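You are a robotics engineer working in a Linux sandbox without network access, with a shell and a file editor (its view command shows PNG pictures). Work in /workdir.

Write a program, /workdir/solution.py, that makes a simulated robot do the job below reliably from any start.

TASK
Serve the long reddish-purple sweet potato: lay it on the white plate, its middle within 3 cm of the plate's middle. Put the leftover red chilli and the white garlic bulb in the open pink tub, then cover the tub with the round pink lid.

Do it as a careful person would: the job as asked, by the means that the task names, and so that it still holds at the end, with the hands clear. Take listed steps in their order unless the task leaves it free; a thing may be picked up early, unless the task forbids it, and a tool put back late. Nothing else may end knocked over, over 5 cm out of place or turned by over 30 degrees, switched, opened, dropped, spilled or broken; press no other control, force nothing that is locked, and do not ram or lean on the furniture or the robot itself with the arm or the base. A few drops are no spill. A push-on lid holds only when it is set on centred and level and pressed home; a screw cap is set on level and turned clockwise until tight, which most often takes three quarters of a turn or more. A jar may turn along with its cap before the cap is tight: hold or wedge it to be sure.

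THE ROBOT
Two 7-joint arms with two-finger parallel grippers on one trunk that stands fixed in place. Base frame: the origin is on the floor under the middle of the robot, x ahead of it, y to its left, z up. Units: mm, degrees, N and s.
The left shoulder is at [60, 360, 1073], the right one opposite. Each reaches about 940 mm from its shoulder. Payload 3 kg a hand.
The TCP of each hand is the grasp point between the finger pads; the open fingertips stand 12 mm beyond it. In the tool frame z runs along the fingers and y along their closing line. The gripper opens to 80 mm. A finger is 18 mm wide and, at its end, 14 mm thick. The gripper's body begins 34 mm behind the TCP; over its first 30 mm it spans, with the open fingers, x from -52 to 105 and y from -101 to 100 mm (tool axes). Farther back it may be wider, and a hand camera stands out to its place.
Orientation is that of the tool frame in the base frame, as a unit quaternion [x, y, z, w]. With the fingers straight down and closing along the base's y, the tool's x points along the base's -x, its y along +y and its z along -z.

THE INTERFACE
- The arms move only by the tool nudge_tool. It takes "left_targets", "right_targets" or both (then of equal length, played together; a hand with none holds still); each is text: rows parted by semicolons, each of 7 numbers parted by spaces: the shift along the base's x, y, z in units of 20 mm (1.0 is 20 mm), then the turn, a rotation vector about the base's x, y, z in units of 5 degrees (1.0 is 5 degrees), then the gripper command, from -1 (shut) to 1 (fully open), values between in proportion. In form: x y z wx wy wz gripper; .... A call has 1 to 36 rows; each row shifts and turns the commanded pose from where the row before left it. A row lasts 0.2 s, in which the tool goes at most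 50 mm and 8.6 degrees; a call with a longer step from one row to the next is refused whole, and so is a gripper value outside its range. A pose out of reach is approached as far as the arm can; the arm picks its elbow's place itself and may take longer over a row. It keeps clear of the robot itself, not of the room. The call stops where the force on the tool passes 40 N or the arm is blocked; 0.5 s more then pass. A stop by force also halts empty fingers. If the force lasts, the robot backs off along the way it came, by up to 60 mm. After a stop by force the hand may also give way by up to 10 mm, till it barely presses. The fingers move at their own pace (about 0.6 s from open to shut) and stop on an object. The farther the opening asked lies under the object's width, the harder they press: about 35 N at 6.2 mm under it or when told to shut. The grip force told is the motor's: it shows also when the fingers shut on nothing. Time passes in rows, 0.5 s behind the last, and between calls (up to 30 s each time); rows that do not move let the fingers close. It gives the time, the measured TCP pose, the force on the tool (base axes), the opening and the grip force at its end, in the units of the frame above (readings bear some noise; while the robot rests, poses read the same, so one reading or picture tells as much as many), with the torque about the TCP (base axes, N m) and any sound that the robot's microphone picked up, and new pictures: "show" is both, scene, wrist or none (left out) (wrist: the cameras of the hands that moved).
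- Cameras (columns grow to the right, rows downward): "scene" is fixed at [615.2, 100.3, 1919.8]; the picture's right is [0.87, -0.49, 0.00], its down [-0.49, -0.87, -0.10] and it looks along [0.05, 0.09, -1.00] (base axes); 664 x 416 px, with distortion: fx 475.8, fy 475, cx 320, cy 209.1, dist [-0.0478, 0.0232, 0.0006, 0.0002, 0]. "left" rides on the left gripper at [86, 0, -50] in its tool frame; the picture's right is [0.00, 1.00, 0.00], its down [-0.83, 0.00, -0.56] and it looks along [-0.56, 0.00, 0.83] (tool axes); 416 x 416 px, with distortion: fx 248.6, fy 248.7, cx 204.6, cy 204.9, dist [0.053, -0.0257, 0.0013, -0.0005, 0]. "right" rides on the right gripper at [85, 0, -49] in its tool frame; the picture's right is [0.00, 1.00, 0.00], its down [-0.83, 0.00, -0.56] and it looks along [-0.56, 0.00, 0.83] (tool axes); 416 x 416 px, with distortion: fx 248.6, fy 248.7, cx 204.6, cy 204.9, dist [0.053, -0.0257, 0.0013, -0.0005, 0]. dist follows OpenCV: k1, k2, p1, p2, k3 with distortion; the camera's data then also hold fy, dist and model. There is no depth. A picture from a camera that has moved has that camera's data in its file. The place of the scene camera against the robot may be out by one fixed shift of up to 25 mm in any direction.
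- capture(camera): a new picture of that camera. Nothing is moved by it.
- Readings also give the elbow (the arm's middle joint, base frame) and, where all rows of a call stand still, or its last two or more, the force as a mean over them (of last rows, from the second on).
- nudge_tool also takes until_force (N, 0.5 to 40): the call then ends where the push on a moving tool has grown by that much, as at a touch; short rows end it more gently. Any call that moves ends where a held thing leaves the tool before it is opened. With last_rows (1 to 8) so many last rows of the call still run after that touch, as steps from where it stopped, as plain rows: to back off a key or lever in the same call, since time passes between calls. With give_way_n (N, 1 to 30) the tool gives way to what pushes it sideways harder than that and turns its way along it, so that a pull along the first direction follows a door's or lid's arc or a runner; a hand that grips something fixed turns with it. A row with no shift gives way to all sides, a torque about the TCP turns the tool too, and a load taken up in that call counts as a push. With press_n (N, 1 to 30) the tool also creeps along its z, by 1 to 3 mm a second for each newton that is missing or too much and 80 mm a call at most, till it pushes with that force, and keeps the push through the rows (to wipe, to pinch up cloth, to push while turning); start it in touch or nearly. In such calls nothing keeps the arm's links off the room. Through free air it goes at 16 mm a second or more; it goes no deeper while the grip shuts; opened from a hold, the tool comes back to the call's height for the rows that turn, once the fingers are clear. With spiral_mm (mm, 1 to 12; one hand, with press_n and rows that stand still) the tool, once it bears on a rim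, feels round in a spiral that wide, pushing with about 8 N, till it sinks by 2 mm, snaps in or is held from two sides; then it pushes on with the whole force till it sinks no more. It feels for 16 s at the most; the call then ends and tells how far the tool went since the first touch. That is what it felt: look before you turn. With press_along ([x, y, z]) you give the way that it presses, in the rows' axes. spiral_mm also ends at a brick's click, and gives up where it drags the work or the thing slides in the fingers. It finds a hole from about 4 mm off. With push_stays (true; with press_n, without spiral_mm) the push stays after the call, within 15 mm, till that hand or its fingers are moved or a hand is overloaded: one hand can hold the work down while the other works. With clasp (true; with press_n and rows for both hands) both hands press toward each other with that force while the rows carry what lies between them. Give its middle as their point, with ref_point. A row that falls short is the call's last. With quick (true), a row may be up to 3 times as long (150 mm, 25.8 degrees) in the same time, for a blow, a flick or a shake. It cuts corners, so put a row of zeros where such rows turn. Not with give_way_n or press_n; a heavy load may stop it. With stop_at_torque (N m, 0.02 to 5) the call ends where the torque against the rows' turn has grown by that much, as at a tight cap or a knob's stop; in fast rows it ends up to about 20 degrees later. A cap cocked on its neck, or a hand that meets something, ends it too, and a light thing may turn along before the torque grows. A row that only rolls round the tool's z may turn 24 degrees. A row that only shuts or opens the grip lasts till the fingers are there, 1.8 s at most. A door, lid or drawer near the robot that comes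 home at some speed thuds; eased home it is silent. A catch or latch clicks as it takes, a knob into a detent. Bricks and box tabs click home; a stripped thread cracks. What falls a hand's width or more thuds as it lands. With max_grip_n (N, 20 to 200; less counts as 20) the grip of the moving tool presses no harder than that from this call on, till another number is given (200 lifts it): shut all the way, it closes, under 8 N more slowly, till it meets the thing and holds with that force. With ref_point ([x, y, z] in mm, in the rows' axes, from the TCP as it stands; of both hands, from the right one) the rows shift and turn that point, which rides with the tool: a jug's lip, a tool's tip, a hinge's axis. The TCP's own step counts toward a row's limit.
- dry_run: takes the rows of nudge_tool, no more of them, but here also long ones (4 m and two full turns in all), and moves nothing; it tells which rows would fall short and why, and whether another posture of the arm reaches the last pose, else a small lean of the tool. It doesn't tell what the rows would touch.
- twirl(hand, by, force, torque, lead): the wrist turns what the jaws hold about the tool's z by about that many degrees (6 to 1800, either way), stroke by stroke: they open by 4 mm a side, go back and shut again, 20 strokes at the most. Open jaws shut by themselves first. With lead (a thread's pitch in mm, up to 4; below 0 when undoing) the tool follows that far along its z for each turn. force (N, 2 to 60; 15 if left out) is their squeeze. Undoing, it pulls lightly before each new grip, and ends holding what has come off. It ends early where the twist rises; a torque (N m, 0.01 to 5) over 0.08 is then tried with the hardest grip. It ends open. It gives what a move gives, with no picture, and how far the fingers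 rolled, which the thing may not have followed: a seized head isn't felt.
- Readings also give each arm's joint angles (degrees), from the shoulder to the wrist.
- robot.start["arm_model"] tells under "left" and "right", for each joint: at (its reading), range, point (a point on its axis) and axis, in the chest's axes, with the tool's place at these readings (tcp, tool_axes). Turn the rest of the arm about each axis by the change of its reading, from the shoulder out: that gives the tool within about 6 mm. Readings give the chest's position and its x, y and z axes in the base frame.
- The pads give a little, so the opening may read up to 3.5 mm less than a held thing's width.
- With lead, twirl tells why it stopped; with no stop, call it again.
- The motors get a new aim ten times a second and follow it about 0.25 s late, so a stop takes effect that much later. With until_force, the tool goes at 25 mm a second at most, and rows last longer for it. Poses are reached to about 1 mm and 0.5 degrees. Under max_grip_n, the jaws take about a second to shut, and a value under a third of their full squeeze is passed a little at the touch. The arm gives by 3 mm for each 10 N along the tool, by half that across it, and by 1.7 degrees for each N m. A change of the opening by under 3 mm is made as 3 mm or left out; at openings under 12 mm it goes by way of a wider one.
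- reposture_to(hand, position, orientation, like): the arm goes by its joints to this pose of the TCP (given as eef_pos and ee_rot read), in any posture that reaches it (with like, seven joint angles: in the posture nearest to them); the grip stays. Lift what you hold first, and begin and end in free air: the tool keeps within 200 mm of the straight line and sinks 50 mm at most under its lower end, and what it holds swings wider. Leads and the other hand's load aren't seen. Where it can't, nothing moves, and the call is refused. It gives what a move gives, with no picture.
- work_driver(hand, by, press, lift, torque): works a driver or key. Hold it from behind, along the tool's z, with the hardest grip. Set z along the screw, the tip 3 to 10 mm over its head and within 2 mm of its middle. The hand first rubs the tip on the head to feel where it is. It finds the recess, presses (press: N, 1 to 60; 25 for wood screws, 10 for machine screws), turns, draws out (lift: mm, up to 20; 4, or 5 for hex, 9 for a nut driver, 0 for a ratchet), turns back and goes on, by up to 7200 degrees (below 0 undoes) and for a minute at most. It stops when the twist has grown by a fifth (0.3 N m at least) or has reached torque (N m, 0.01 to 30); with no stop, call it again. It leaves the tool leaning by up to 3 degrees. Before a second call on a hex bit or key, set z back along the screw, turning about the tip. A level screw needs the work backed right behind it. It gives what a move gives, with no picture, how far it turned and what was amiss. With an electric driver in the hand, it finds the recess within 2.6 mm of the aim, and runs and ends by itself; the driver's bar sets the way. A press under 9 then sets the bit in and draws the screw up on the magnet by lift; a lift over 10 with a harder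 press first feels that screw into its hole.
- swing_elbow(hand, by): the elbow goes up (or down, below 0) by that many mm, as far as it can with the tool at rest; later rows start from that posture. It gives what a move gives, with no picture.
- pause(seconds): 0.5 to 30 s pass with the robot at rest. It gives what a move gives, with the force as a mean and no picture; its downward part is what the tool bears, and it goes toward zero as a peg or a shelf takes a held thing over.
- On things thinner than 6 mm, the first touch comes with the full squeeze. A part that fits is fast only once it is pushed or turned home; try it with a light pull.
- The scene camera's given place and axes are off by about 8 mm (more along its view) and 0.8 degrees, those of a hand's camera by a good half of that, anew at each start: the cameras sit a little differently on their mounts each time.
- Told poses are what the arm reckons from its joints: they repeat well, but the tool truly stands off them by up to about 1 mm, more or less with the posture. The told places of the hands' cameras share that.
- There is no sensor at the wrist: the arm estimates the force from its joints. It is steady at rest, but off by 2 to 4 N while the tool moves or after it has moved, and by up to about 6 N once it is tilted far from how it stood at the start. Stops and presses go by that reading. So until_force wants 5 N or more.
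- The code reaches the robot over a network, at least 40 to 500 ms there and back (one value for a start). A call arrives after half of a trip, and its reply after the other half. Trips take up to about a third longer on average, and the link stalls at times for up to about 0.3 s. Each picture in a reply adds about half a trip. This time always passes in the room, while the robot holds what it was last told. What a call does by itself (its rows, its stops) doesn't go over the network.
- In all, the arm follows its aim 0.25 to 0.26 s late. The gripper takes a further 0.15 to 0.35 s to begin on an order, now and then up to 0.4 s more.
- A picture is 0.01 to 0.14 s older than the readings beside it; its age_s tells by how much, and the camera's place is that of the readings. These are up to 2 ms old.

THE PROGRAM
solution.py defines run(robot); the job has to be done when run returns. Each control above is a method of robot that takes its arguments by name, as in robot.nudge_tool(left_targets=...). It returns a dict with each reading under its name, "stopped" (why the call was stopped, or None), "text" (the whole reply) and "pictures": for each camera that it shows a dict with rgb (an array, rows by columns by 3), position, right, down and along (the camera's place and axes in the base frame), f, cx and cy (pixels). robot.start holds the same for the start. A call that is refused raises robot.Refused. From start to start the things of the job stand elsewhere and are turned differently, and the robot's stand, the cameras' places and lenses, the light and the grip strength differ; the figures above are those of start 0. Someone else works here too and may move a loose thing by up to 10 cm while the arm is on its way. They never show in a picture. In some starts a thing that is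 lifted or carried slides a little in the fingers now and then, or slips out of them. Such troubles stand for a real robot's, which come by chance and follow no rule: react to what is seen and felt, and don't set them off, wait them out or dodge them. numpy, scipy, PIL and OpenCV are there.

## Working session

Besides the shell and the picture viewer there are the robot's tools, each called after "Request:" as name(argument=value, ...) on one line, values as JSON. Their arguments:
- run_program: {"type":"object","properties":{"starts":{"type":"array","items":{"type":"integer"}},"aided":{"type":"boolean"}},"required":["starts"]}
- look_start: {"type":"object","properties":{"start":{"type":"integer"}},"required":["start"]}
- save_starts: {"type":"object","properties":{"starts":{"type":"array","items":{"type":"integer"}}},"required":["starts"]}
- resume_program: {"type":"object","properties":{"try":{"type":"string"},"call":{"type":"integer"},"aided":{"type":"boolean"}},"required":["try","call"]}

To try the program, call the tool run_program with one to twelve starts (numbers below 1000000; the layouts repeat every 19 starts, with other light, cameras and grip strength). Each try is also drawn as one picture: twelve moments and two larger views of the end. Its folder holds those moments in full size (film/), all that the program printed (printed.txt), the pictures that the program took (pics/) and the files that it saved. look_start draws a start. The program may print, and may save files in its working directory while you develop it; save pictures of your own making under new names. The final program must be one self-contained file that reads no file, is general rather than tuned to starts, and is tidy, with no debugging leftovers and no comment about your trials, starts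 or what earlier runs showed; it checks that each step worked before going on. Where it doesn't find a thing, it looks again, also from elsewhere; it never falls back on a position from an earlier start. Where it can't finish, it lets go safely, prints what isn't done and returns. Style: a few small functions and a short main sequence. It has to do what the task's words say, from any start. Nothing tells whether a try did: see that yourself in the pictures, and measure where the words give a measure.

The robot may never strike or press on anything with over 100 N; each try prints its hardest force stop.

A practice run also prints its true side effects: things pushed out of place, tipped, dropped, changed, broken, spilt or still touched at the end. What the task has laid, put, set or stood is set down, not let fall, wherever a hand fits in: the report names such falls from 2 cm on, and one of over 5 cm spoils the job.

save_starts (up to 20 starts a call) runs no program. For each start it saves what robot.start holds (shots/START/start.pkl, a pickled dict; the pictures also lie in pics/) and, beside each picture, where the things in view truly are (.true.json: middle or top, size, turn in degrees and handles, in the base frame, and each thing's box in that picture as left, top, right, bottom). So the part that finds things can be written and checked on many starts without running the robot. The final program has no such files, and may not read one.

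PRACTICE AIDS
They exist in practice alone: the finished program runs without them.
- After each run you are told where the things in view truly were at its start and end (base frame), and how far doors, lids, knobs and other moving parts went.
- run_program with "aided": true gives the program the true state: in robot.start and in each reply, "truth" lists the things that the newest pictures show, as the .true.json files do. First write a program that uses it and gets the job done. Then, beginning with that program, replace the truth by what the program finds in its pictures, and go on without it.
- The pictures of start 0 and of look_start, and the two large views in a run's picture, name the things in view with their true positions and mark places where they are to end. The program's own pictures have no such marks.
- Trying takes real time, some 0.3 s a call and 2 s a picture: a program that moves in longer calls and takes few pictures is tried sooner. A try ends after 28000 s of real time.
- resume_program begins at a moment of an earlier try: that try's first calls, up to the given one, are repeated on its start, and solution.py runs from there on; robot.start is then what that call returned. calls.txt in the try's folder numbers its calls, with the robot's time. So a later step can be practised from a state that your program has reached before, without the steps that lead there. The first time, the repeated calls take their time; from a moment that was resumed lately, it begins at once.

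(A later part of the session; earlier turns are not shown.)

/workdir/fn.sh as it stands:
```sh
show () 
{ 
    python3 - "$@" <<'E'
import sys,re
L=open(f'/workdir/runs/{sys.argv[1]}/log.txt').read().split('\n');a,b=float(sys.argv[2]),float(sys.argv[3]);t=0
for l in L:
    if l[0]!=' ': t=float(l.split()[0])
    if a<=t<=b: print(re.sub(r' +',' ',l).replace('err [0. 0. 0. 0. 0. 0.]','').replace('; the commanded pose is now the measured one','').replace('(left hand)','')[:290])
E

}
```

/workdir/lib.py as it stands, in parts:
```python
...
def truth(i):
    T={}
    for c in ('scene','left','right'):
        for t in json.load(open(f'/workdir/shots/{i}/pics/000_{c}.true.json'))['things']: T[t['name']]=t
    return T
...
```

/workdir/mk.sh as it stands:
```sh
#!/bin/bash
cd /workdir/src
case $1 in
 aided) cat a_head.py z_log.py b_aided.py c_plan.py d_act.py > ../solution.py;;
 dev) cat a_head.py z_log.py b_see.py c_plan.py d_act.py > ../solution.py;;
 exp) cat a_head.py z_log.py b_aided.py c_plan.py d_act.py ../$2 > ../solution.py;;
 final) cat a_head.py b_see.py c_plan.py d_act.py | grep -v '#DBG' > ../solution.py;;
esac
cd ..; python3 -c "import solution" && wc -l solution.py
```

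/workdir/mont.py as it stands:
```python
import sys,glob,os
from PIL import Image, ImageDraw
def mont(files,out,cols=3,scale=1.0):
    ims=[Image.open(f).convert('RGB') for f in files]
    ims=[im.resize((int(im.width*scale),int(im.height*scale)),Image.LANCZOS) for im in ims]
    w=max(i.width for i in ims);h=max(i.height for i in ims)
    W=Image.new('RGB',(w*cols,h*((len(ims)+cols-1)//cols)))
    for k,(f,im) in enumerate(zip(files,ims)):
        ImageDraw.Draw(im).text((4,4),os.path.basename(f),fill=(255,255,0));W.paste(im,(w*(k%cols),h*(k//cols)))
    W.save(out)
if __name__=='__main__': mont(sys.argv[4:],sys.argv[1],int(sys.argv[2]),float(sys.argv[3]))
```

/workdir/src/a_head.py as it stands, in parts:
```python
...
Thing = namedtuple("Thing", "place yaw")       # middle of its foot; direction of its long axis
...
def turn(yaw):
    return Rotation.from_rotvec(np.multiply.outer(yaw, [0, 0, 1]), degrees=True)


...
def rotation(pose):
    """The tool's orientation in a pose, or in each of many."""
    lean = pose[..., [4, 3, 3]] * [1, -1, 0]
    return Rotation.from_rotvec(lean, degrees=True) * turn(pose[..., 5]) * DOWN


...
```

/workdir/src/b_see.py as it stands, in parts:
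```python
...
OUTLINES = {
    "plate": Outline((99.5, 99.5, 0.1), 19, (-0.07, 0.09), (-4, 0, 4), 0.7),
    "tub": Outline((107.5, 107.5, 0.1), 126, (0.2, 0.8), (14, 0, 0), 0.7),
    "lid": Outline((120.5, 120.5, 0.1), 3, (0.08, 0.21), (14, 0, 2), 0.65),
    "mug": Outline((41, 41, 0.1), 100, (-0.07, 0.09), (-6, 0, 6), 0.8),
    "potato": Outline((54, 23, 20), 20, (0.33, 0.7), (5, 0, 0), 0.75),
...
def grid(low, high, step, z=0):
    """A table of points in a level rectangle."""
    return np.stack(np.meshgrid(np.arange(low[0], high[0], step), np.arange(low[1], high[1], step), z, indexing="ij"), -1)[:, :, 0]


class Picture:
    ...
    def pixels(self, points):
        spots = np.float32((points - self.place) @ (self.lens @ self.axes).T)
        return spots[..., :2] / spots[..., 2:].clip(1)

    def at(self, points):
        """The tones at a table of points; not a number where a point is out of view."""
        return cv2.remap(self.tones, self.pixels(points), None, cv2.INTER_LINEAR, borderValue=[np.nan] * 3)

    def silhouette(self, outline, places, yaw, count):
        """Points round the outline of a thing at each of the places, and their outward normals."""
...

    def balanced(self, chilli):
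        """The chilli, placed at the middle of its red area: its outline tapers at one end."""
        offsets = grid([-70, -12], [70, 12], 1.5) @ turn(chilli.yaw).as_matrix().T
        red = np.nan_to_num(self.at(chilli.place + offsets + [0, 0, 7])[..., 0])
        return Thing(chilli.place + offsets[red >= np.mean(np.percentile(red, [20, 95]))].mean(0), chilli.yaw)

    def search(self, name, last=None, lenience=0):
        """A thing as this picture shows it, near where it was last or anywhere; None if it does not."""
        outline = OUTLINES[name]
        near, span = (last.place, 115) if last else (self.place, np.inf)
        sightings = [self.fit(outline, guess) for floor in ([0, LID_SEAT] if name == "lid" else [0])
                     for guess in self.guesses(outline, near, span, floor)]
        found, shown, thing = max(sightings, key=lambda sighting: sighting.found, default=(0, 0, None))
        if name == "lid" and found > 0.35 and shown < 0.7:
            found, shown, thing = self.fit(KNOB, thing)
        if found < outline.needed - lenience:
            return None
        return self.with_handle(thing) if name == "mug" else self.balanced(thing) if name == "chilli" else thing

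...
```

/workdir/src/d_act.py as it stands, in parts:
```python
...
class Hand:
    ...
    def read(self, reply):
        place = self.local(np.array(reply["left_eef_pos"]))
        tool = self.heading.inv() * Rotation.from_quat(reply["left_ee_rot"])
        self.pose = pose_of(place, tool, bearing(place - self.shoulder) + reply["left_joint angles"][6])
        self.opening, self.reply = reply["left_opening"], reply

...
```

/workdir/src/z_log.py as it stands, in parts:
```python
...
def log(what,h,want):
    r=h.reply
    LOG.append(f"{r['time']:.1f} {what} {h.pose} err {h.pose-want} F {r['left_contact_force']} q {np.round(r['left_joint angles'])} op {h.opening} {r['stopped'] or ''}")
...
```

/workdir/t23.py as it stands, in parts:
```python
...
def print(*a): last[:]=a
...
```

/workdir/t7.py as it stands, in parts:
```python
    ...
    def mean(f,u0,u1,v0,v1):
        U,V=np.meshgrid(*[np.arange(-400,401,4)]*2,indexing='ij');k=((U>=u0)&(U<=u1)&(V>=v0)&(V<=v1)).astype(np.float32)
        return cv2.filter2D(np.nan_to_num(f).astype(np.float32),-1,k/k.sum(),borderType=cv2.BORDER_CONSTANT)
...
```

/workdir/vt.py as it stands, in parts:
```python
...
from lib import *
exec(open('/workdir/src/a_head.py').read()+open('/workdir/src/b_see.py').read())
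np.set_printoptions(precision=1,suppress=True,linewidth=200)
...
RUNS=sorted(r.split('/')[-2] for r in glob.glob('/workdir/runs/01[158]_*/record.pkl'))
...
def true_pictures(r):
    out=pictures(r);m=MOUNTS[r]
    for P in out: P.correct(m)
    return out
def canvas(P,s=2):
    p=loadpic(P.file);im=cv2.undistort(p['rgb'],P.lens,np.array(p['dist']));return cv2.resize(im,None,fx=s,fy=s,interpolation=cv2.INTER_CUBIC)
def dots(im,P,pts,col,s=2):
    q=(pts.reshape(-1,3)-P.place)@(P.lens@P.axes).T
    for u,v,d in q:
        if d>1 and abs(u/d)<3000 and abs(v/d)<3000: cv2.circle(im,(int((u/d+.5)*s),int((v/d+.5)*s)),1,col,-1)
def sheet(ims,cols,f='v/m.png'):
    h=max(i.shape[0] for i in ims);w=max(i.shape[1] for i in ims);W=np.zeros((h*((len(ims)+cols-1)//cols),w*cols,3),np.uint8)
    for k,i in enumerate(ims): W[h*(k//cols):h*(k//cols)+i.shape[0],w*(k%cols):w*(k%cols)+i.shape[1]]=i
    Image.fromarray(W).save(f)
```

```bash
cd /workdir; cat > t42.py <<'E'
exec(open('vt.py').read())
ims=[];es=[]
for r in RUNS:
    for P in true_pictures(r):
        th=P.truth.get('chilli')
        if th is None or P.held or th.place[2]>0:continue
        t=P.search('chilli',th)
        if t:
            e=turn(-th.yaw).apply(t.place-th.place);es.append(e[0])
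            if abs(e[0]+7)>3.5:
                print(P.file,e);im=canvas(P,2);dots(im,P,P.silhouette(OUTLINES['chilli'],t.place[None],t.yaw,30)[0],(0,255,0),2);u,v=(P.pixels(th.place)*2).astype(int);ims.append(np.pad(im,((150,150),(150,150),(0,0)))[v:v+300,u:u+300])
print(np.percentile(es,[0,5,25,50,75,95,100]));sheet(ims,5)
E
python3 t42.py
```

```text
/workdir/runs/011_start5/pics/039_left.png [7.3 0.9 0. ]
/workdir/runs/015_start1/pics/046_left.png [-1.5 -0.3  0. ]
/workdir/runs/015_start12/pics/005_left.png [-2.9 -0.7  0. ]
/workdir/runs/015_start12/pics/011_left.png [-2.7 -2.3  0. ]
/workdir/runs/015_start12/pics/015_left.png [-3.5 -1.3  0. ]
/workdir/runs/015_start13/pics/046_left.png [-2.9 -0.6  0. ]
/workdir/runs/015_start3/pics/020_left.png [4.3 3.2 0. ]
/workdir/runs/015_start4/pics/040_left.png [2.9 1.7 0. ]
/workdir/runs/018_start11/pics/021_left.png [6.1 0.2 0. ]
/workdir/runs/018_start15/pics/042_left.png [5.2 0.6 0. ]
/workdir/runs/018_start16/pics/016_left.png [-10.6   0.3   0. ]
/workdir/runs/018_start17/pics/052_left.png [-10.7   1.9   0. ]
/workdir/runs/018_start6/pics/012_left.png [ 0.8 -1.1  0. ]
[-10.7  -9.6  -8.   -6.5  -5.    1.6   7.3]
```

View /workdir/v/m.png

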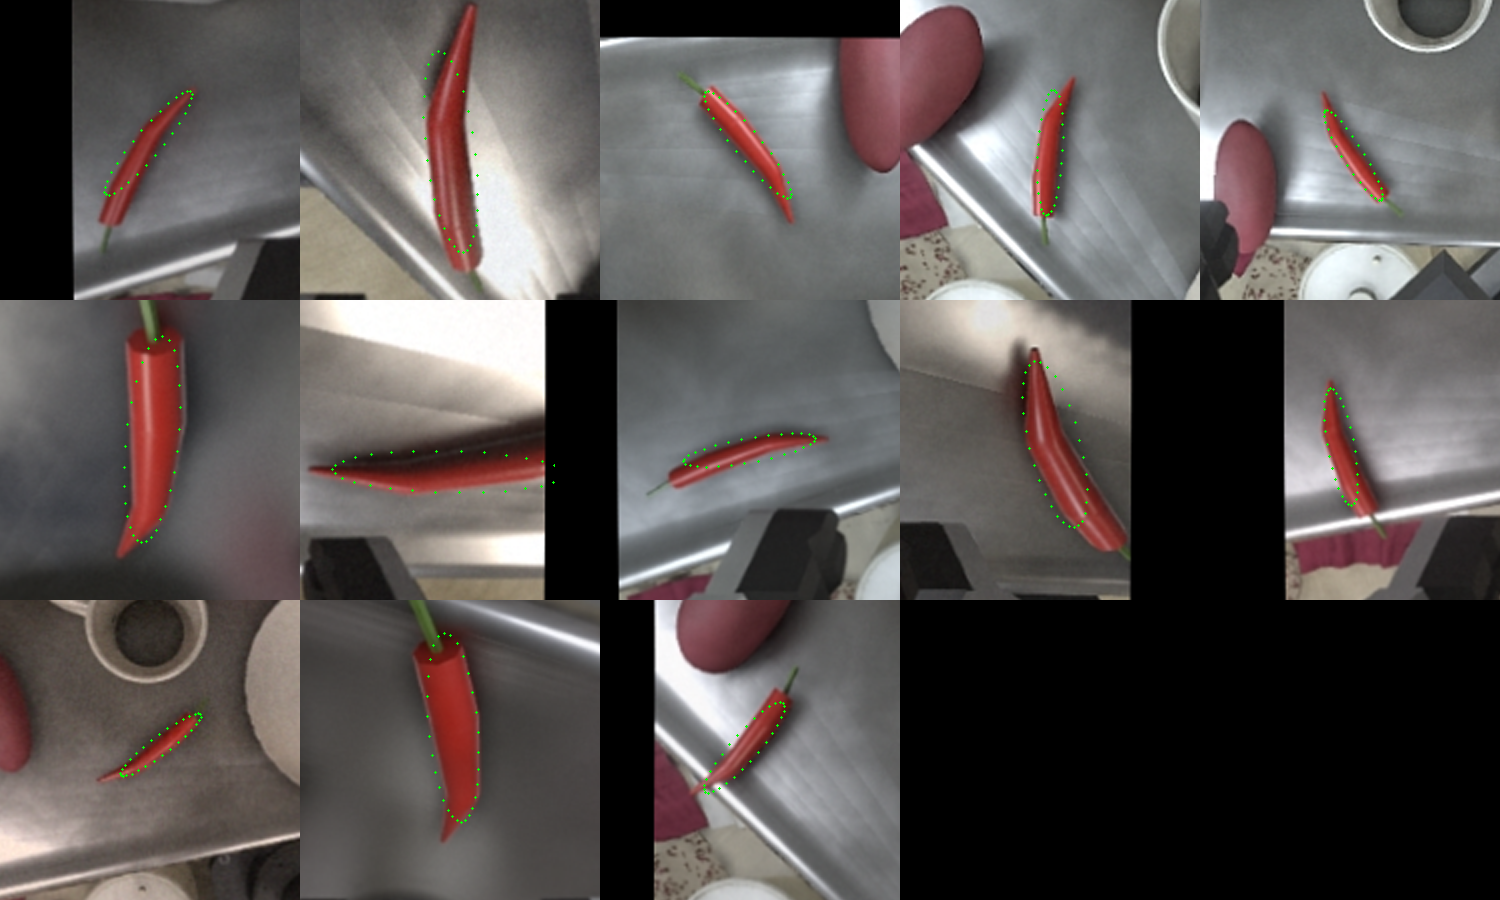

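Request:
run_program(starts=[19,30])

```text
start 19: the program ran to its end; ended at 239 s after 123 calls; force stops 0; side effects: chilli was let fall 4 cm into its place; garlic was let fall 3 cm into its place; picture: runs/020_start19/film.png
truly, at the start (base frame, mm): sweet potato middle [593.0, 380.0, 880.0], turned 1.0 degrees; plate middle [651.0, 63.0, 871.0], turned -97.0 degrees; chilli middle [578.0, 252.0, 867.0], turned 104.0 degrees; washing tub middle [880.0, 55.0, 923.0], turned -90.0 degrees; garlic middle [780.0, 385.0, 882.0], turned 17.0 degrees; tub lid middle [960.0, 265.0, 882.0], turned -90.0 degrees
truly, at the end (base frame, mm): sweet potato middle [649.0, 62.0, 884.0], turned 10.0 degrees; plate middle [651.0, 63.0, 871.0], turned -97.0 degrees; washing tub middle [853.0, 48.0, 923.0], turned -91.0 degrees; tub lid middle [855.0, 45.0, 1008.0], turned -102.0 degrees; mug middle [750.0, 263.0, 910.0], turned 60.0 degrees; chopping board middle [925.0, -91.0, 1090.0], turned -180.0 degrees
truly, parts that move: right sink door turns from 0 (shut) to 95 (open) degrees: 0 at the start, 0 to 0 on the way, 0 at the end; corner cupboard door turns from 0 (shut) to 95 (open) degrees: 0 at the start, 0 to 0 on the way, 0 at the end
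REL chilli z 67 short -0.2 low 14 mean 37
REL garlic z 64 short 0.4 low 39 mean 39

start 30: the program ran to its end; ended at 220 s after 116 calls; force stops 0; side effects: chilli was let fall 2 cm into its place; garlic was let fall 3 cm into its place; picture: runs/020_start30/film.png
truly, at the start (base frame, mm): sweet potato middle [552.0, 483.0, 880.0], turned 1.0 degrees; plate middle [560.0, 180.0, 871.0], turned -90.0 degrees; chilli middle [521.0, 350.0, 867.0], turned 39.0 degrees; washing tub middle [780.0, 155.0, 923.0], turned -90.0 degrees; garlic middle [655.0, 495.0, 882.0], turned -22.0 degrees; tub lid middle [860.0, 365.0, 882.0], turned -90.0 degrees; mug middle [650.0, 363.0, 910.0], turned 60.0 degrees
truly, at the end (base frame, mm): sweet potato middle [561.0, 184.0, 884.0], turned 16.0 degrees; plate middle [560.0, 180.0, 871.0], turned -90.0 degrees; washing tub middle [775.0, 154.0, 923.0], turned -90.0 degrees; tub lid middle [772.0, 155.0, 1008.0], turned -126.0 degrees; mug middle [650.0, 363.0, 910.0], turned 60.0 degrees; fridge freezer door middle [508.0, -468.0, 1265.0], turned to 0.0 degrees (shut 0.0, open 112.0); chopping board middle [825.0, 9.0, 1090.0], turned 180.0 degrees; sieve middle [826.0, 475.0, 1182.0], turned -90.0 degrees
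truly, parts that move: fridge freezer door turns from 0 (shut) to 112 (open) degrees: 0 at the start, 0 to 0 on the way, 0 at the end; right sink door turns from 0 (shut) to 95 (open) degrees: 0 at the start, 0 to 0 on the way, 0 at the end; corner cupboard door turns from 0 (shut) to 95 (open) degrees: 0 at the start, 0 to 0 on the way, 0 at the end
REL chilli z 62 short 2.4 low 24 mean 38
REL garlic z 58 short 3.3 low 32 mean 32
```

View /workdir/runs/020_start19/film.png

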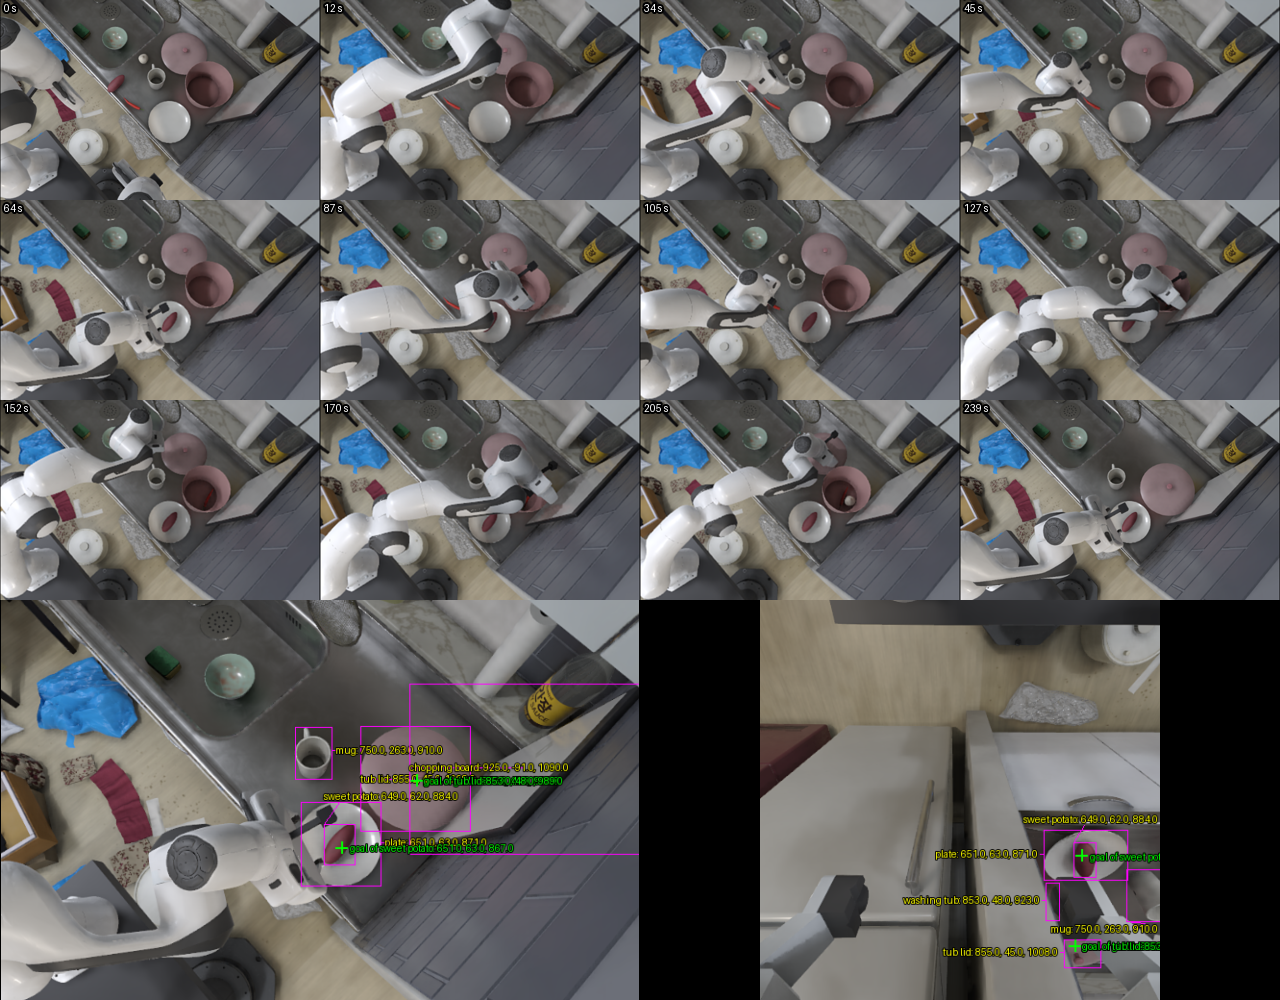

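```bash
cd /workdir; grep -v -E '^[0-9.]+ (swing|grip)' runs/020_start19/log.txt | sed 's/  */ /g; s/ err.* op / op /' | cut -c1-120 | grep -v 'move ' | tr '\n' ';' | cut -c1-5000
```

```text
 PIC 0 scene; PIC 1 left; PIC 2 left; PIC 3 left; plate [109.8 164.3 0. ] 0 moved 0.0; tub [342.1 154.3 0. ] -0 moved 0.0; lid [419.1 368.1 0. ] -0 moved 0.0; mug [199. 348.9 0. ] 60 moved 0.0; potato [ 51.1 479.9 0. ] 5 moved 0.0; chilli [ 37.1 347.5 0. ] 105 moved 0.0; garlic [239.2 485.7 0. ] 0 moved 0.0; lid [419.3 368.1 0. ] 0 moved 0.1; mug [199.2 350. 0. ] 63 moved 1.0; chilli [ 37.9 346.2 0. ] 104 moved 1.5; garlic [238.7 486.2 0. ] 0 moved 0.7; plate [109.9 164.6 0. ] 0 moved 0.3; lid [419.2 367.8 0. ] 0 moved 0.3; mug [199.2 349.6 0. ] 60 moved 0.4; potato [ 50.5 479.6 0. ] 3 moved 0.7; chilli [ 37.6 345.8 0. ] 106 moved 0.5; garlic [239.1 485.6 0. ] 0 moved 0.7; plate [110.1 164.9 0. ] 0 moved 0.3; lid [419.5 368.2 0. ] 0 moved 0.5; mug [199.3 350. 0. ] 60 moved 0.4; potato [ 51. 479.9 0. ] 3 moved 0.6; chilli [ 38.1 344.6 0. ] 105 moved 1.3; garlic [239.4 485.9 0. ] -0 moved 0.4; PIC 4 left; potato [ 53.2 481. 0. ] -2 moved 2.4; PIC 5 left; PIC 6 left; plate [109.7 165.6 0. ] 0 moved 0.8; potato [107.9 163.7 0. ] 9 moved 2.4; PIC 7 left; potato [105. 163.3 0. ] 8 moved 2.7; tub [340. 157.2 0. ] -0 moved 3.6; PIC 8 left; PIC 9 left; lid [417.9 367.5 0. ] 0 moved 1.8; potato [104.8 163. 0. ] 8 moved 2.7; tub [316.1 155.4 0. ] -0 moved 24.0; PIC 10 left; chilli [ 39.6 347.8 0. ] 108 moved 3.5; PIC 11 left; REL; PIC 12 left; tub [315. 152.9 0. ] 0 moved 2.7; lid [417.6 368. 0. ] 0 moved 0.6; potato [105.2 163.1 0. ] 8 moved 2.1; chilli [323.2 114.5 0. ] 12 moved 41.6; PIC 13 left; garlic [240. 486.7 0. ] -0 moved 1.0; PIC 14 left; REL; PIC 15 left; tub [313.1 149.9 0. ] -0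 moved 3.5; lid [417.6 367.3 0. ] 0 moved 0.7; potato [105.4 163.1 0. ] 8 moved 1.9; chilli [318.5 137.2 0. ] 25 moved 22.4; garlic [322. 101. 0.] 0 moved 52.3; PIC 16 left; lid [418.1 367.6 0. ] 0 moved 0.6; PIC 17 left; potato [106. 163.5 0. ] 9 moved 1.6; lid [313.7 147.7 126. ] 0 moved 2.2; PIC 18 left; plate [109.9 165.6 0. ] -0 moved 0.2; potato [108. 163.8 0. ] 189 moved 0.5;
```

```bash
cd /workdir; python3 - <<'E'
s=open('src/b_see.py').read()
a=s.index('    def balanced');b=s.index('    def search')
s=s[:a]+'''    def balanced(self, chilli):
        """The chilli, placed at the middle of its red area: its outline tapers at one end."""
        offsets = grid([-72, -16], [73, 17], 1) @ turn(chilli.yaw).as_matrix().T
        _, areas = cv2.connectedComponents(np.uint8(self.at(chilli.place + offsets + [0, 0, 7])[..., 0] > 0.42))
        return Thing(chilli.place + offsets[areas == areas[72, 16]].mean(0), chilli.yaw)

'''+s[b:]
open('src/b_see.py','w').write(s)
E
cat > t42.py <<'E'
exec(open('vt.py').read())
es=[]
for r in RUNS:
    for P in true_pictures(r):
        th=P.truth.get('chilli')
        if th is None or P.held or th.place[2]>0:continue
        t=P.search('chilli',th)
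        if t: e=turn(-th.yaw).apply(t.place-th.place);es.append([*e[:2],(t.yaw-th.yaw+90)%180-90,P.place[2]<260])
es=np.array(es)
for l in (0,1): print(np.percentile(es[es[:,3]==l,:3],[0,5,25,50,75,95,100],axis=0).T)
E
python3 t42.py; ./mk.sh dev
```

```text
[[ -8.9  -8.1  -6.9  -5.8  -4.7   1.7   7.8]
 [ -2.2  -1.2   0.    0.4   1.2   2.2   3.7]
 [-11.   -4.7  -1.3  -0.7   0.1   1.1   4.7]]
[[-10.4  -9.7  -8.7  -6.5  -4.1   2.9   5.3]
 [ -1.1  -0.9  -0.6   0.2   0.8   2.7   4.4]
 [-15.2  -7.2  -0.3   1.7   3.1   3.7   3.8]]
960 solution.py
```

Request:
run_program(starts=[20,21,23,25,27,29,31,36])

```text
start 20: the program ran to its end; ended at 231 s after 121 calls; force stops 0; side effects: chilli was let fall 4 cm into its place; picture: runs/021_start20/film.png
truly, at the start (base frame, mm): sweet potato middle [636.0, 387.0, 880.0], turned 1.0 degrees; plate middle [660.0, 80.0, 871.0], turned -90.0 degrees; chilli middle [589.0, 257.0, 867.0], turned 63.0 degrees; washing tub middle [880.0, 55.0, 923.0], turned -90.0 degrees; garlic middle [783.0, 396.0, 882.0], turned -133.0 degrees; tub lid middle [960.0, 265.0, 882.0], turned -90.0 degrees; sieve middle [926.0, 375.0, 1182.0], turned -90.0 degrees
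truly, at the end (base frame, mm): sweet potato middle [660.0, 83.0, 884.0], turned 20.0 degrees; plate middle [660.0, 80.0, 871.0], turned -90.0 degrees; washing tub middle [860.0, 55.0, 923.0], turned -90.0 degrees; tub lid middle [860.0, 55.0, 1008.0], turned -102.0 degrees; mug middle [750.0, 263.0, 910.0], turned 60.0 degrees; chopping board middle [925.0, -91.0, 1090.0], turned -180.0 degrees; sieve middle [926.0, 375.0, 1182.0], turned -90.0 degrees
truly, parts that move: right sink door turns from 0 (shut) to 95 (open) degrees: 0 at the start, 0 to 0 on the way, 0 at the end; corner cupboard door turns from 0 (shut) to 95 (open) degrees: 0 at the start, 0 to 0 on the way, 0 at the end
REL chilli z 66 short 2.1 low 32 mean 44
REL garlic z 61 short 0.3 low 36 mean 36

start 21: the program ran to its end; ended at 278 s after 125 calls; force stops 0; side effects: chilli was let fall 3 cm into its place; picture: runs/021_start21/film.png
truly, at the start (base frame, mm): sweet potato middle [685.0, 402.0, 880.0], turned 1.0 degrees; plate middle [660.0, 80.0, 871.0], turned -90.0 degrees; chilli middle [593.0, 244.0, 867.0], turned 5.0 degrees; washing tub middle [880.0, 55.0, 923.0], turned -90.0 degrees; garlic middle [824.0, 403.0, 882.0], turned 1.0 degrees; tub lid middle [960.0, 265.0, 882.0], turned -90.0 degrees
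truly, at the end (base frame, mm): sweet potato middle [661.0, 81.0, 884.0], turned 18.0 degrees; plate middle [660.0, 80.0, 871.0], turned -90.0 degrees; washing tub middle [856.0, 50.0, 923.0], turned -91.0 degrees; tub lid middle [856.0, 49.0, 1008.0], turned -102.0 degrees; mug middle [750.0, 263.0, 910.0], turned 60.0 degrees; chopping board middle [925.0, -91.0, 1090.0], turned -180.0 degrees; sieve middle [926.0, 375.0, 1182.0], turned -90.0 degrees
truly, parts that move: right sink door turns from 0 (shut) to 95 (open) degrees: 0 at the start, 0 to 0 on the way, 0 at the end; corner cupboard door turns from 0 (shut) to 95 (open) degrees: 0 at the start, 0 to 0 on the way, 0 at the end
REL chilli z 68 short 0.4 low 14 mean 39
REL garlic z 62 short 0.2 low 35 mean 35

start 23: the program ran to its end; ended at 239 s after 128 calls; force stops 0; side effects: chilli was let fall 3 cm into its place; garlic was let fall 3 cm into its place; picture: runs/021_start23/film.png
truly, at the start (base frame, mm): sweet potato middle [585.0, 374.0, 880.0], turned 1.0 degrees; plate middle [560.0, 80.0, 871.0], turned -90.0 degrees; chilli middle [502.0, 288.0, 867.0], turned -90.0 degrees; washing tub middle [780.0, 55.0, 923.0], turned -90.0 degrees; garlic middle [724.0, 403.0, 882.0], turned 1.0 degrees; tub lid middle [860.0, 265.0, 882.0], turned -90.0 degrees; sieve middle [826.0, 375.0, 1182.0], turned -90.0 degrees; mug middle [650.0, 263.0, 910.0], turned 60.0 degrees
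truly, at the end (base frame, mm): sweet potato middle [558.0, 80.0, 884.0], turned 6.0 degrees; plate middle [560.0, 80.0, 871.0], turned -90.0 degrees; washing tub middle [780.0, 57.0, 923.0], turned -90.0 degrees; tub lid middle [783.0, 57.0, 1008.0], turned -128.0 degrees; mug middle [650.0, 263.0, 910.0], turned 60.0 degrees; fridge freezer door middle [508.0, -568.0, 1265.0], turned to 0.0 degrees (shut 0.0, open 112.0); chopping board middle [825.0, -91.0, 1090.0], turned 180.0 degrees; sieve middle [826.0, 375.0, 1182.0], turned -90.0 degrees
truly, parts that move: right sink door turns from 0 (shut) to 95 (open) degrees: 0 at the start, 0 to 0 on the way, 0 at the end; corner cupboard door turns from 0 (shut) to 95 (open) degrees: 0 at the start, 0 to 0 on the way, 0 at the end; fridge freezer door turns from 0 (shut) to 112 (open) degrees: 0 at the start, 0 to 0 on the way, 0 at the end
REL chilli z 62 short 2.2 low 14 mean 35
REL garlic z 59 short 4.4 low 35 mean 35

start 25: the program ran to its end; ended at 291 s after 135 calls; force stops 0; side effects: chilli was let fall 3 cm into its place; picture: runs/021_start25/film.png
truly, at the start (base frame, mm): sweet potato middle [552.0, 496.0, 880.0], turned 1.0 degrees; plate middle [560.0, 180.0, 871.0], turned -90.0 degrees; chilli middle [482.0, 438.0, 867.0], turned -177.0 degrees; washing tub middle [780.0, 155.0, 923.0], turned -90.0 degrees; garlic middle [693.0, 477.0, 882.0], turned -177.0 degrees; tub lid middle [860.0, 365.0, 882.0], turned -90.0 degrees; mug middle [650.0, 363.0, 910.0], turned 60.0 degrees; sieve middle [827.0, 475.0, 1182.0], turned -90.0 degrees
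truly, at the end (base frame, mm): sweet potato middle [558.0, 177.0, 884.0], turned 18.0 degrees; plate middle [560.0, 180.0, 871.0], turned -90.0 degrees; washing tub middle [783.0, 160.0, 923.0], turned -92.0 degrees; tub lid middle [782.0, 160.0, 1008.0], turned -90.0 degrees; mug middle [650.0, 363.0, 910.0], turned 60.0 degrees; fridge freezer door middle [508.0, -468.0, 1265.0], turned to 0.0 degrees (shut 0.0, open 112.0); chopping board middle [825.0, 9.0, 1090.0], turned 180.0 degrees; sieve middle [827.0, 475.0, 1182.0], turned -90.0 degrees
truly, parts that move: fridge freezer door turns from 0 (shut) to 112 (open) degrees: 0 at the start, 0 to 0 on the way, 0 at the end; right sink door turns from 0 (shut) to 95 (open) degrees: 0 at the start, 0 to 0 on the way, 0 at the end; corner cupboard door turns from 0 (shut) to 95 (open) degrees: 0 at the start, 0 to 0 on the way, 0 at the end
REL chilli z 61 short -0.7 low 12 mean 33
REL garlic z 57 short 2.4 low 32 mean 32

start 27: the program ran to its end; ended at 8 s after 3 calls; force stops 3, the hardest at 47 N; side effects: none; picture: runs/021_start27/film.png
truly, at the start (base frame, mm): sweet potato middle [178.0, 743.0, 880.0], turned 46.0 degrees; plate middle [375.0, 488.0, 871.0], turned -45.0 degrees; chilli middle [190.0, 626.0, 867.0], turned -27.0 degrees; washing tub middle [548.0, 626.0, 923.0], turned -45.0 degrees; garlic middle [263.0, 833.0, 882.0], turned 46.0 degrees; tub lid middle [456.0, 831.0, 882.0], turned -45.0 degrees; fridge freezer door middle [796.0, -7.0, 1265.0], turned to 0.0 degrees (shut 0.0, open 112.0); chopping board middle [683.0, 554.0, 1090.0], turned -135.0 degrees; mug middle [309.0, 681.0, 910.0], turned 105.0 degrees
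truly, at the end (base frame, mm): sweet potato middle [178.0, 743.0, 880.0], turned 46.0 degrees; plate middle [375.0, 488.0, 871.0], turned -45.0 degrees; chilli middle [190.0, 626.0, 867.0], turned -27.0 degrees; washing tub middle [548.0, 626.0, 923.0], turned -45.0 degrees; garlic middle [263.0, 833.0, 882.0], turned 46.0 degrees; tub lid middle [456.0, 831.0, 882.0], turned -45.0 degrees; fridge freezer door middle [796.0, -7.0, 1265.0], turned to 0.0 degrees (shut 0.0, open 112.0); chopping board middle [683.0, 554.0, 1090.0], turned -135.0 degrees; mug middle [309.0, 681.0, 910.0], turned 105.0 degrees
truly, parts that move: fridge freezer door turns from 0 (shut) to 112 (open) degrees: 0 at the start, 0 to 0 on the way, 0 at the end
Stopped because the right arm does not get out of the way. Not done: potato to plate, chilli to tub, garlic to tub, lid to tub

start 29: the program ran to its end; ended at 268 s after 143 calls; force stops 0; side effects: garlic was let fall 3 cm into its place; picture: runs/021_start29/film.png
truly, at the start (base frame, mm): sweet potato middle [589.0, 395.0, 880.0], turned 1.0 degrees; plate middle [560.0, 80.0, 871.0], turned -90.0 degrees; chilli middle [502.0, 288.0, 867.0], turned -90.0 degrees; washing tub middle [780.0, 55.0, 923.0], turned -90.0 degrees; garlic middle [724.0, 403.0, 882.0], turned 1.0 degrees; tub lid middle [860.0, 265.0, 882.0], turned -90.0 degrees; sieve middle [826.0, 375.0, 1182.0], turned -90.0 degrees; chopping board middle [825.0, -91.0, 1090.0], turned 180.0 degrees; mug middle [650.0, 263.0, 910.0], turned 60.0 degrees
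truly, at the end (base frame, mm): sweet potato middle [560.0, 80.0, 884.0], turned 17.0 degrees; plate middle [560.0, 80.0, 871.0], turned -90.0 degrees; washing tub middle [778.0, 57.0, 923.0], turned -90.0 degrees; tub lid middle [775.0, 58.0, 1008.0], turned -138.0 degrees; mug middle [650.0, 263.0, 910.0], turned 60.0 degrees; fridge freezer door middle [508.0, -568.0, 1265.0], turned to 0.0 degrees (shut 0.0, open 112.0); chopping board middle [825.0, -91.0, 1090.0], turned -180.0 degrees; sieve middle [826.0, 375.0, 1182.0], turned -90.0 degrees
truly, parts that move: corner cupboard door turns from 0 (shut) to 95 (open) degrees: 0 at the start, 0 to 0 on the way, 0 at the end; fridge freezer door turns from 0 (shut) to 112 (open) degrees: 0 at the start, 0 to 0 on the way, 0 at the end
REL chilli z 59 short -0.6 low 13 mean 32
REL garlic z 58 short 3.3 low 32 mean 32
Trying again: the hand did not get where it was to go (stopped in row 1 (left hand): the held thing left the tool; the commanded pose is now the measured one).

start 31: the program ran to its end; ended at 315 s after 155 calls; force stops 0; side effects: chilli was let fall 2 cm into its place; garlic was let fall 3 cm into its place; picture: runs/021_start31/film.png
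truly, at the start (base frame, mm): sweet potato middle [138.0, 693.0, 880.0], turned 46.0 degrees; plate middle [410.0, 523.0, 871.0], turned -45.0 degrees; chilli middle [216.0, 657.0, 867.0], turned 81.0 degrees; washing tub middle [583.0, 661.0, 923.0], turned -45.0 degrees; garlic middle [266.0, 823.0, 882.0], turned 134.0 degrees; tub lid middle [491.0, 866.0, 882.0], turned -45.0 degrees; fridge freezer door middle [832.0, 28.0, 1265.0], turned to 0.0 degrees (shut 0.0, open 112.0); sieve middle [390.0, 920.0, 1182.0], turned -45.0 degrees
truly, at the end (base frame, mm): sweet potato middle [411.0, 525.0, 884.0], turned 46.0 degrees; plate middle [410.0, 523.0, 871.0], turned -45.0 degrees; washing tub middle [583.0, 664.0, 923.0], turned -45.0 degrees; tub lid middle [584.0, 663.0, 1008.0], turned -74.0 degrees; mug middle [344.0, 717.0, 910.0], turned 105.0 degrees; chopping board middle [718.0, 590.0, 1090.0], turned -135.0 degrees; sieve middle [390.0, 920.0, 1182.0], turned -45.0 degrees
truly, parts that move: fridge freezer door turns from 0 (shut) to 112 (open) degrees: 0 at the start, 0 to 0 on the way, 0 at the end; right sink door turns from 0 (shut) to 95 (open) degrees: 0 at the start, 0 to 0 on the way, 0 at the end; corner cupboard door turns from 0 (shut) to 95 (open) degrees: 0 at the start, 0 to 0 on the way, 0 at the end
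REL chilli z 60 short 2.1 low 20 mean 36
REL garlic z 55 short 0.6 low 30 mean 30
Trying again: the hand did not get where it was to go (stopped in row 4 (left hand): the held thing left the tool; the commanded pose is now the measured one).

start 36: the program ran to its end; ended at 246 s after 121 calls; force stops 0; side effects: chilli was let fall 3 cm into its place; picture: runs/021_start36/film.png
truly, at the start (base frame, mm): sweet potato middle [587.0, 374.0, 880.0], turned 1.0 degrees; plate middle [610.0, 80.0, 871.0], turned -90.0 degrees; chilli middle [548.0, 226.0, 867.0], turned 23.0 degrees; washing tub middle [830.0, 55.0, 923.0], turned -90.0 degrees; garlic middle [716.0, 372.0, 882.0], turned -176.0 degrees; tub lid middle [910.0, 265.0, 882.0], turned -90.0 degrees; sieve middle [876.0, 375.0, 1182.0], turned -90.0 degrees; mug middle [700.0, 263.0, 910.0], turned 60.0 degrees
truly, at the end (base frame, mm): sweet potato middle [609.0, 79.0, 884.0], turned 18.0 degrees; plate middle [610.0, 80.0, 871.0], turned -90.0 degrees; washing tub middle [826.0, 59.0, 923.0], turned -89.0 degrees; tub lid middle [826.0, 58.0, 1008.0], turned -127.0 degrees; mug middle [700.0, 263.0, 910.0], turned 60.0 degrees; chopping board middle [875.0, -91.0, 1090.0], turned 180.0 degrees; fridge freezer door middle [558.0, -568.0, 1265.0], turned to 0.0 degrees (shut 0.0, open 112.0); sieve middle [876.0, 375.0, 1182.0], turned -90.0 degrees
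truly, parts that move: fridge freezer door turns from 0 (shut) to 112 (open) degrees: 0 at the start, 0 to 0 on the way, 0 at the end; right sink door turns from 0 (shut) to 95 (open) degrees: 0 at the start, 0 to 0 on the way, 0 at the end; corner cupboard door turns from 0 (shut) to 95 (open) degrees: 0 at the start, 0 to 0 on the way, 0 at the end
REL chilli z 59 short -1.9 low 7 mean 31
REL garlic z 52 short -2.5 low 27 mean 27
```

```bash
cd /workdir; cat runs/021_start27/calls.txt; ls runs/021_start27/film; python3 - <<'E'
from mont import mont
import glob
f=sorted(glob.glob('runs/021_start27/film/*'));mont([f[0],f[4],f[-2],f[-1],'shots/27/pics/000_right.png','shots/27/pics/000_left.png'],'v/m.png',2,1)
E
```

```text
1 3.3 s nudge_tool
2 5.7 s nudge_tool
3 8.1 s nudge_tool
00_0s.png
01_0s.png
02_0s.png
03_6s.png
04_6s.png
05_6s.png
06_6s.png
07_6s.png
08_6s.png
09_8s.png
10_8s.png
11_8s.png
```

View /workdir/v/m.png

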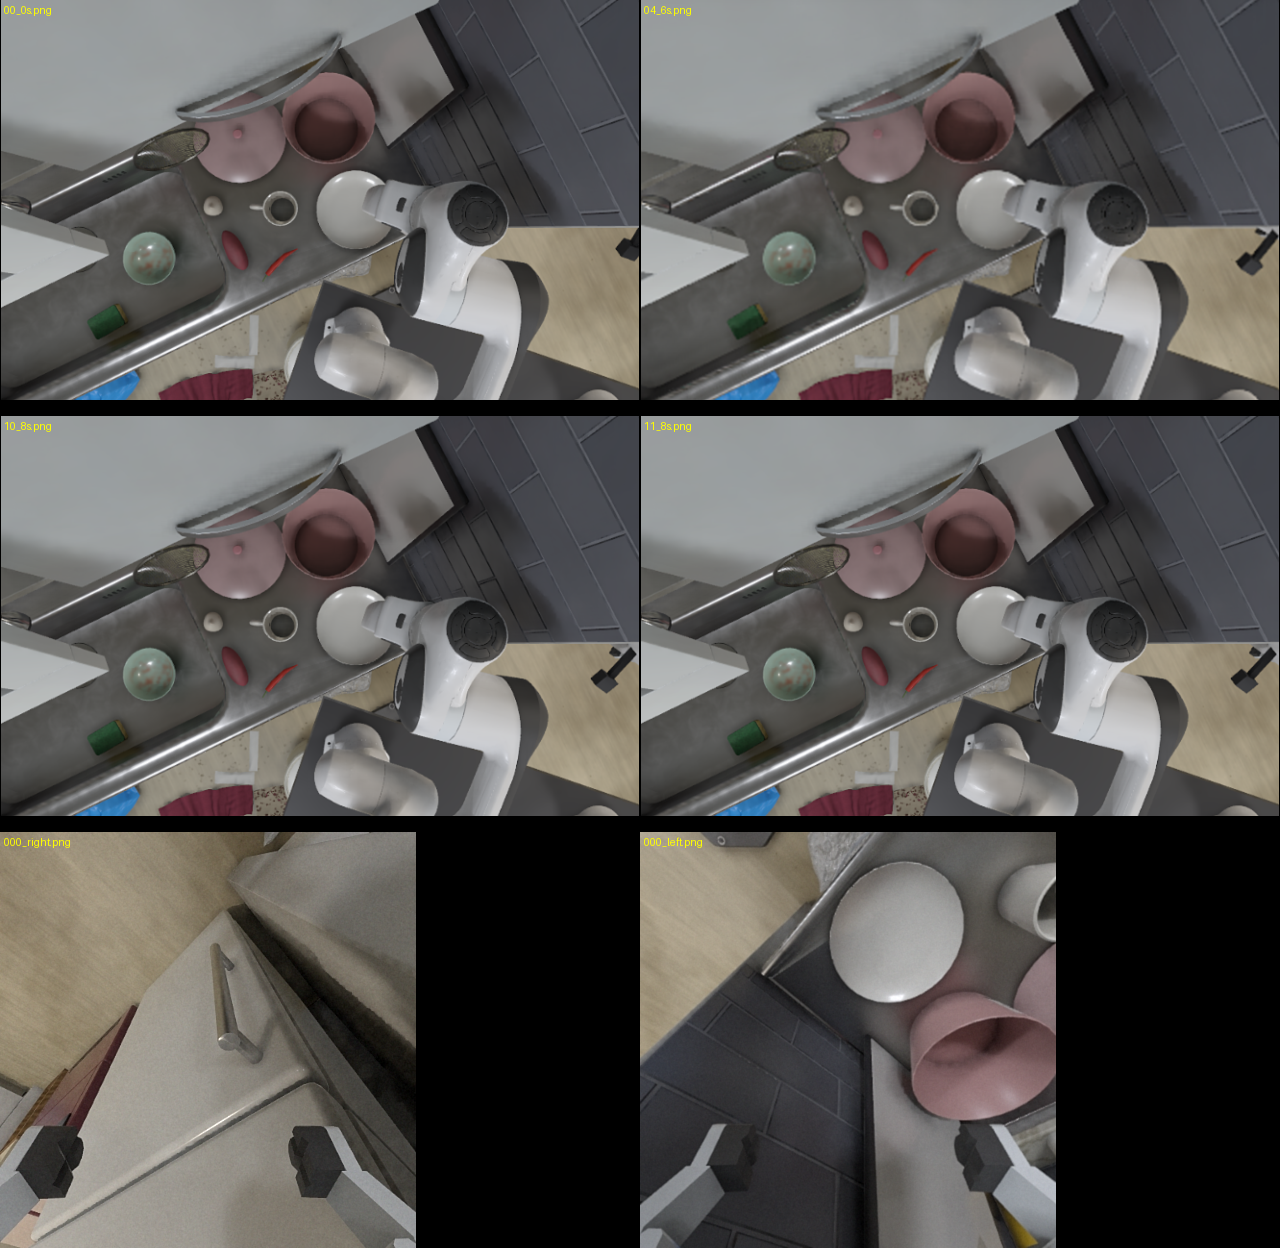

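```bash
cd /workdir; cat > t43.py <<'E'
import sys,re,glob,numpy as np
exec(open('src/a_head.py').read());np.set_printoptions(precision=0,suppress=True,linewidth=200)
for f in sorted(sum([glob.glob(f'runs/{a}*/log.txt') for a in sys.argv[1:]],[])):
    L=open(f).read().split('\n');o=f[5:-8];last=None;g=None
    for i,l in enumerate(L):
        m=re.match(r'([\d.]+) (\w+) \[([^\]]*)\].* op ([\d.]+)',l)
        if m:
            p=np.array(m[3].split(),float);op=float(m[4])
            if m[2]=='grip' and 5<op<23 and p[2]<12:g=(p,op)
            last=p
        if l==' REL' and g:
            A,B=rotation(g[0]).as_matrix(),rotation(last).as_matrix();print(o,'grasp',g[0],g[1],'pitch %.0f'%np.degrees(np.arcsin(-A[2,0])),'rel',last,'tilt %.0f'%np.degrees(np.arcsin(B[2,0])));g=None
E
python3 t43.py 020 021; . fn.sh; for r in 021_start29 021_start31; do grep -n -B3 -A14 "left the tool" runs/$r/log.txt | sed 's/  */ /g; s/ err.* op / op /' | cut -c1-110; done
```

```text
141-190.3 move [419.8 375.4 40.7 24.9 21.3 36.2] op 47.9 
142-191.9 grip [419.6 375.3 40.7 25. 21.2 36.1] op 22.7 
143-193.1 move [419.7 374.7 60.7 24.9 21.2 36.2] op 24.1 
144:195.4 move [415.6 376.1 67.2 24.7 20.9 35.4] op 0.0 stopped in row 1 (left hand): the held thing left the 
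145-197.4 move [415.4 376.3 127.6 24.5 21.1 35.7] op 0.0 
146-201.4 move [301. 392.1 174.4 31.1 15. -37.4] op 0.0 
147-202.3 swing [301. 392.3 174.6 31.1 15. -37.1] op 0.0 
148-205.1 move [ 278.1 388.4 206.5 37. 9.2 -110.7] op 0.0 
149-206.0 swing [ 278.1 388.5 206.5 36.9 9.3 -110.4] op 0.0 
150-208.6 move [ 292.6 365.3 233.7 43.2 3.2 -175.6] op 0.0 
151-209.4 swing [ 292.5 365.4 234.2 43.1 3.1 -175.4] op 0.0 
152-211.4 grip [ 292.5 365.4 234.2 43.1 3.1 -175.4] op 79.5 
153- PIC 16 left
154- chilli [358.2 174.9 0. ] 147 moved 16.1
155- lid [416. 374.6 0. ] 0 moved 1.5
156-213.7 grip [ 292.5 365.4 234.2 43.1 3.1 -175.4] op 47.6 
157-219.2 move [289.1 368. 219.1 36. 9.8 -99.9] op 47.6 
158-220.0 swing [ 289.1 367.7 219.3 36.1 9.8 -100.2] op 47.6 
155-233.4 move [418. 369.6 40.5 25.4 19.3 36.9] op 48.0 
156-235.2 grip [418. 369.8 40.6 25.4 19.3 36.9] op 22.8 
157-236.5 move [417.5 370.6 60.1 25.4 19.4 36.9] op 22.8 
158:239.4 move [375.4 392.2 121.9 27. 15.2 28.4] op 0.0 stopped in row 4 (left hand): the held thing left the 
159-243.3 move [305.5 369.6 184.4 30.3 13.1 -31.4] op 0.0 
160-244.4 swing [305.3 370.1 184.4 30.3 13.2 -31.3] op 0.0 
161-247.1 move [274.6 367.3 216.6 33.7 11.3 -96.1] op 0.0 
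162-248.2 swing [275. 366.8 216. 33.7 11.3 -96. ] op 0.0 
163-250.9 move [ 274.9 372.6 239.3 37. 9.1 -162. ] op 0.0 
164-252.1 swing [ 274.9 372.8 239.1 37. 9.2 -161.8] op 0.0 
165-254.1 grip [ 274.9 372.8 239.1 37. 9.1 -161.8] op 79.5 
166- PIC 15 left
167- mug [196.9 351.2 0. ] 63 moved 0.2
168- lid [395.3 378.5 0. ] -0 moved 24.1
169-256.6 grip [ 274.9 372.8 239.1 37. 9.1 -161.8] op 47.4 
170-262.2 move [260.4 392.9 215.4 31.8 12.8 -90.6] op 47.4 
171-263.3 swing [260.4 392.8 215.4 31.9 12.8 -90.8] op 47.4 
172-266.0 move [312.3 395.6 170.8 27.2 16.3 -22.4] op 47.4 
```

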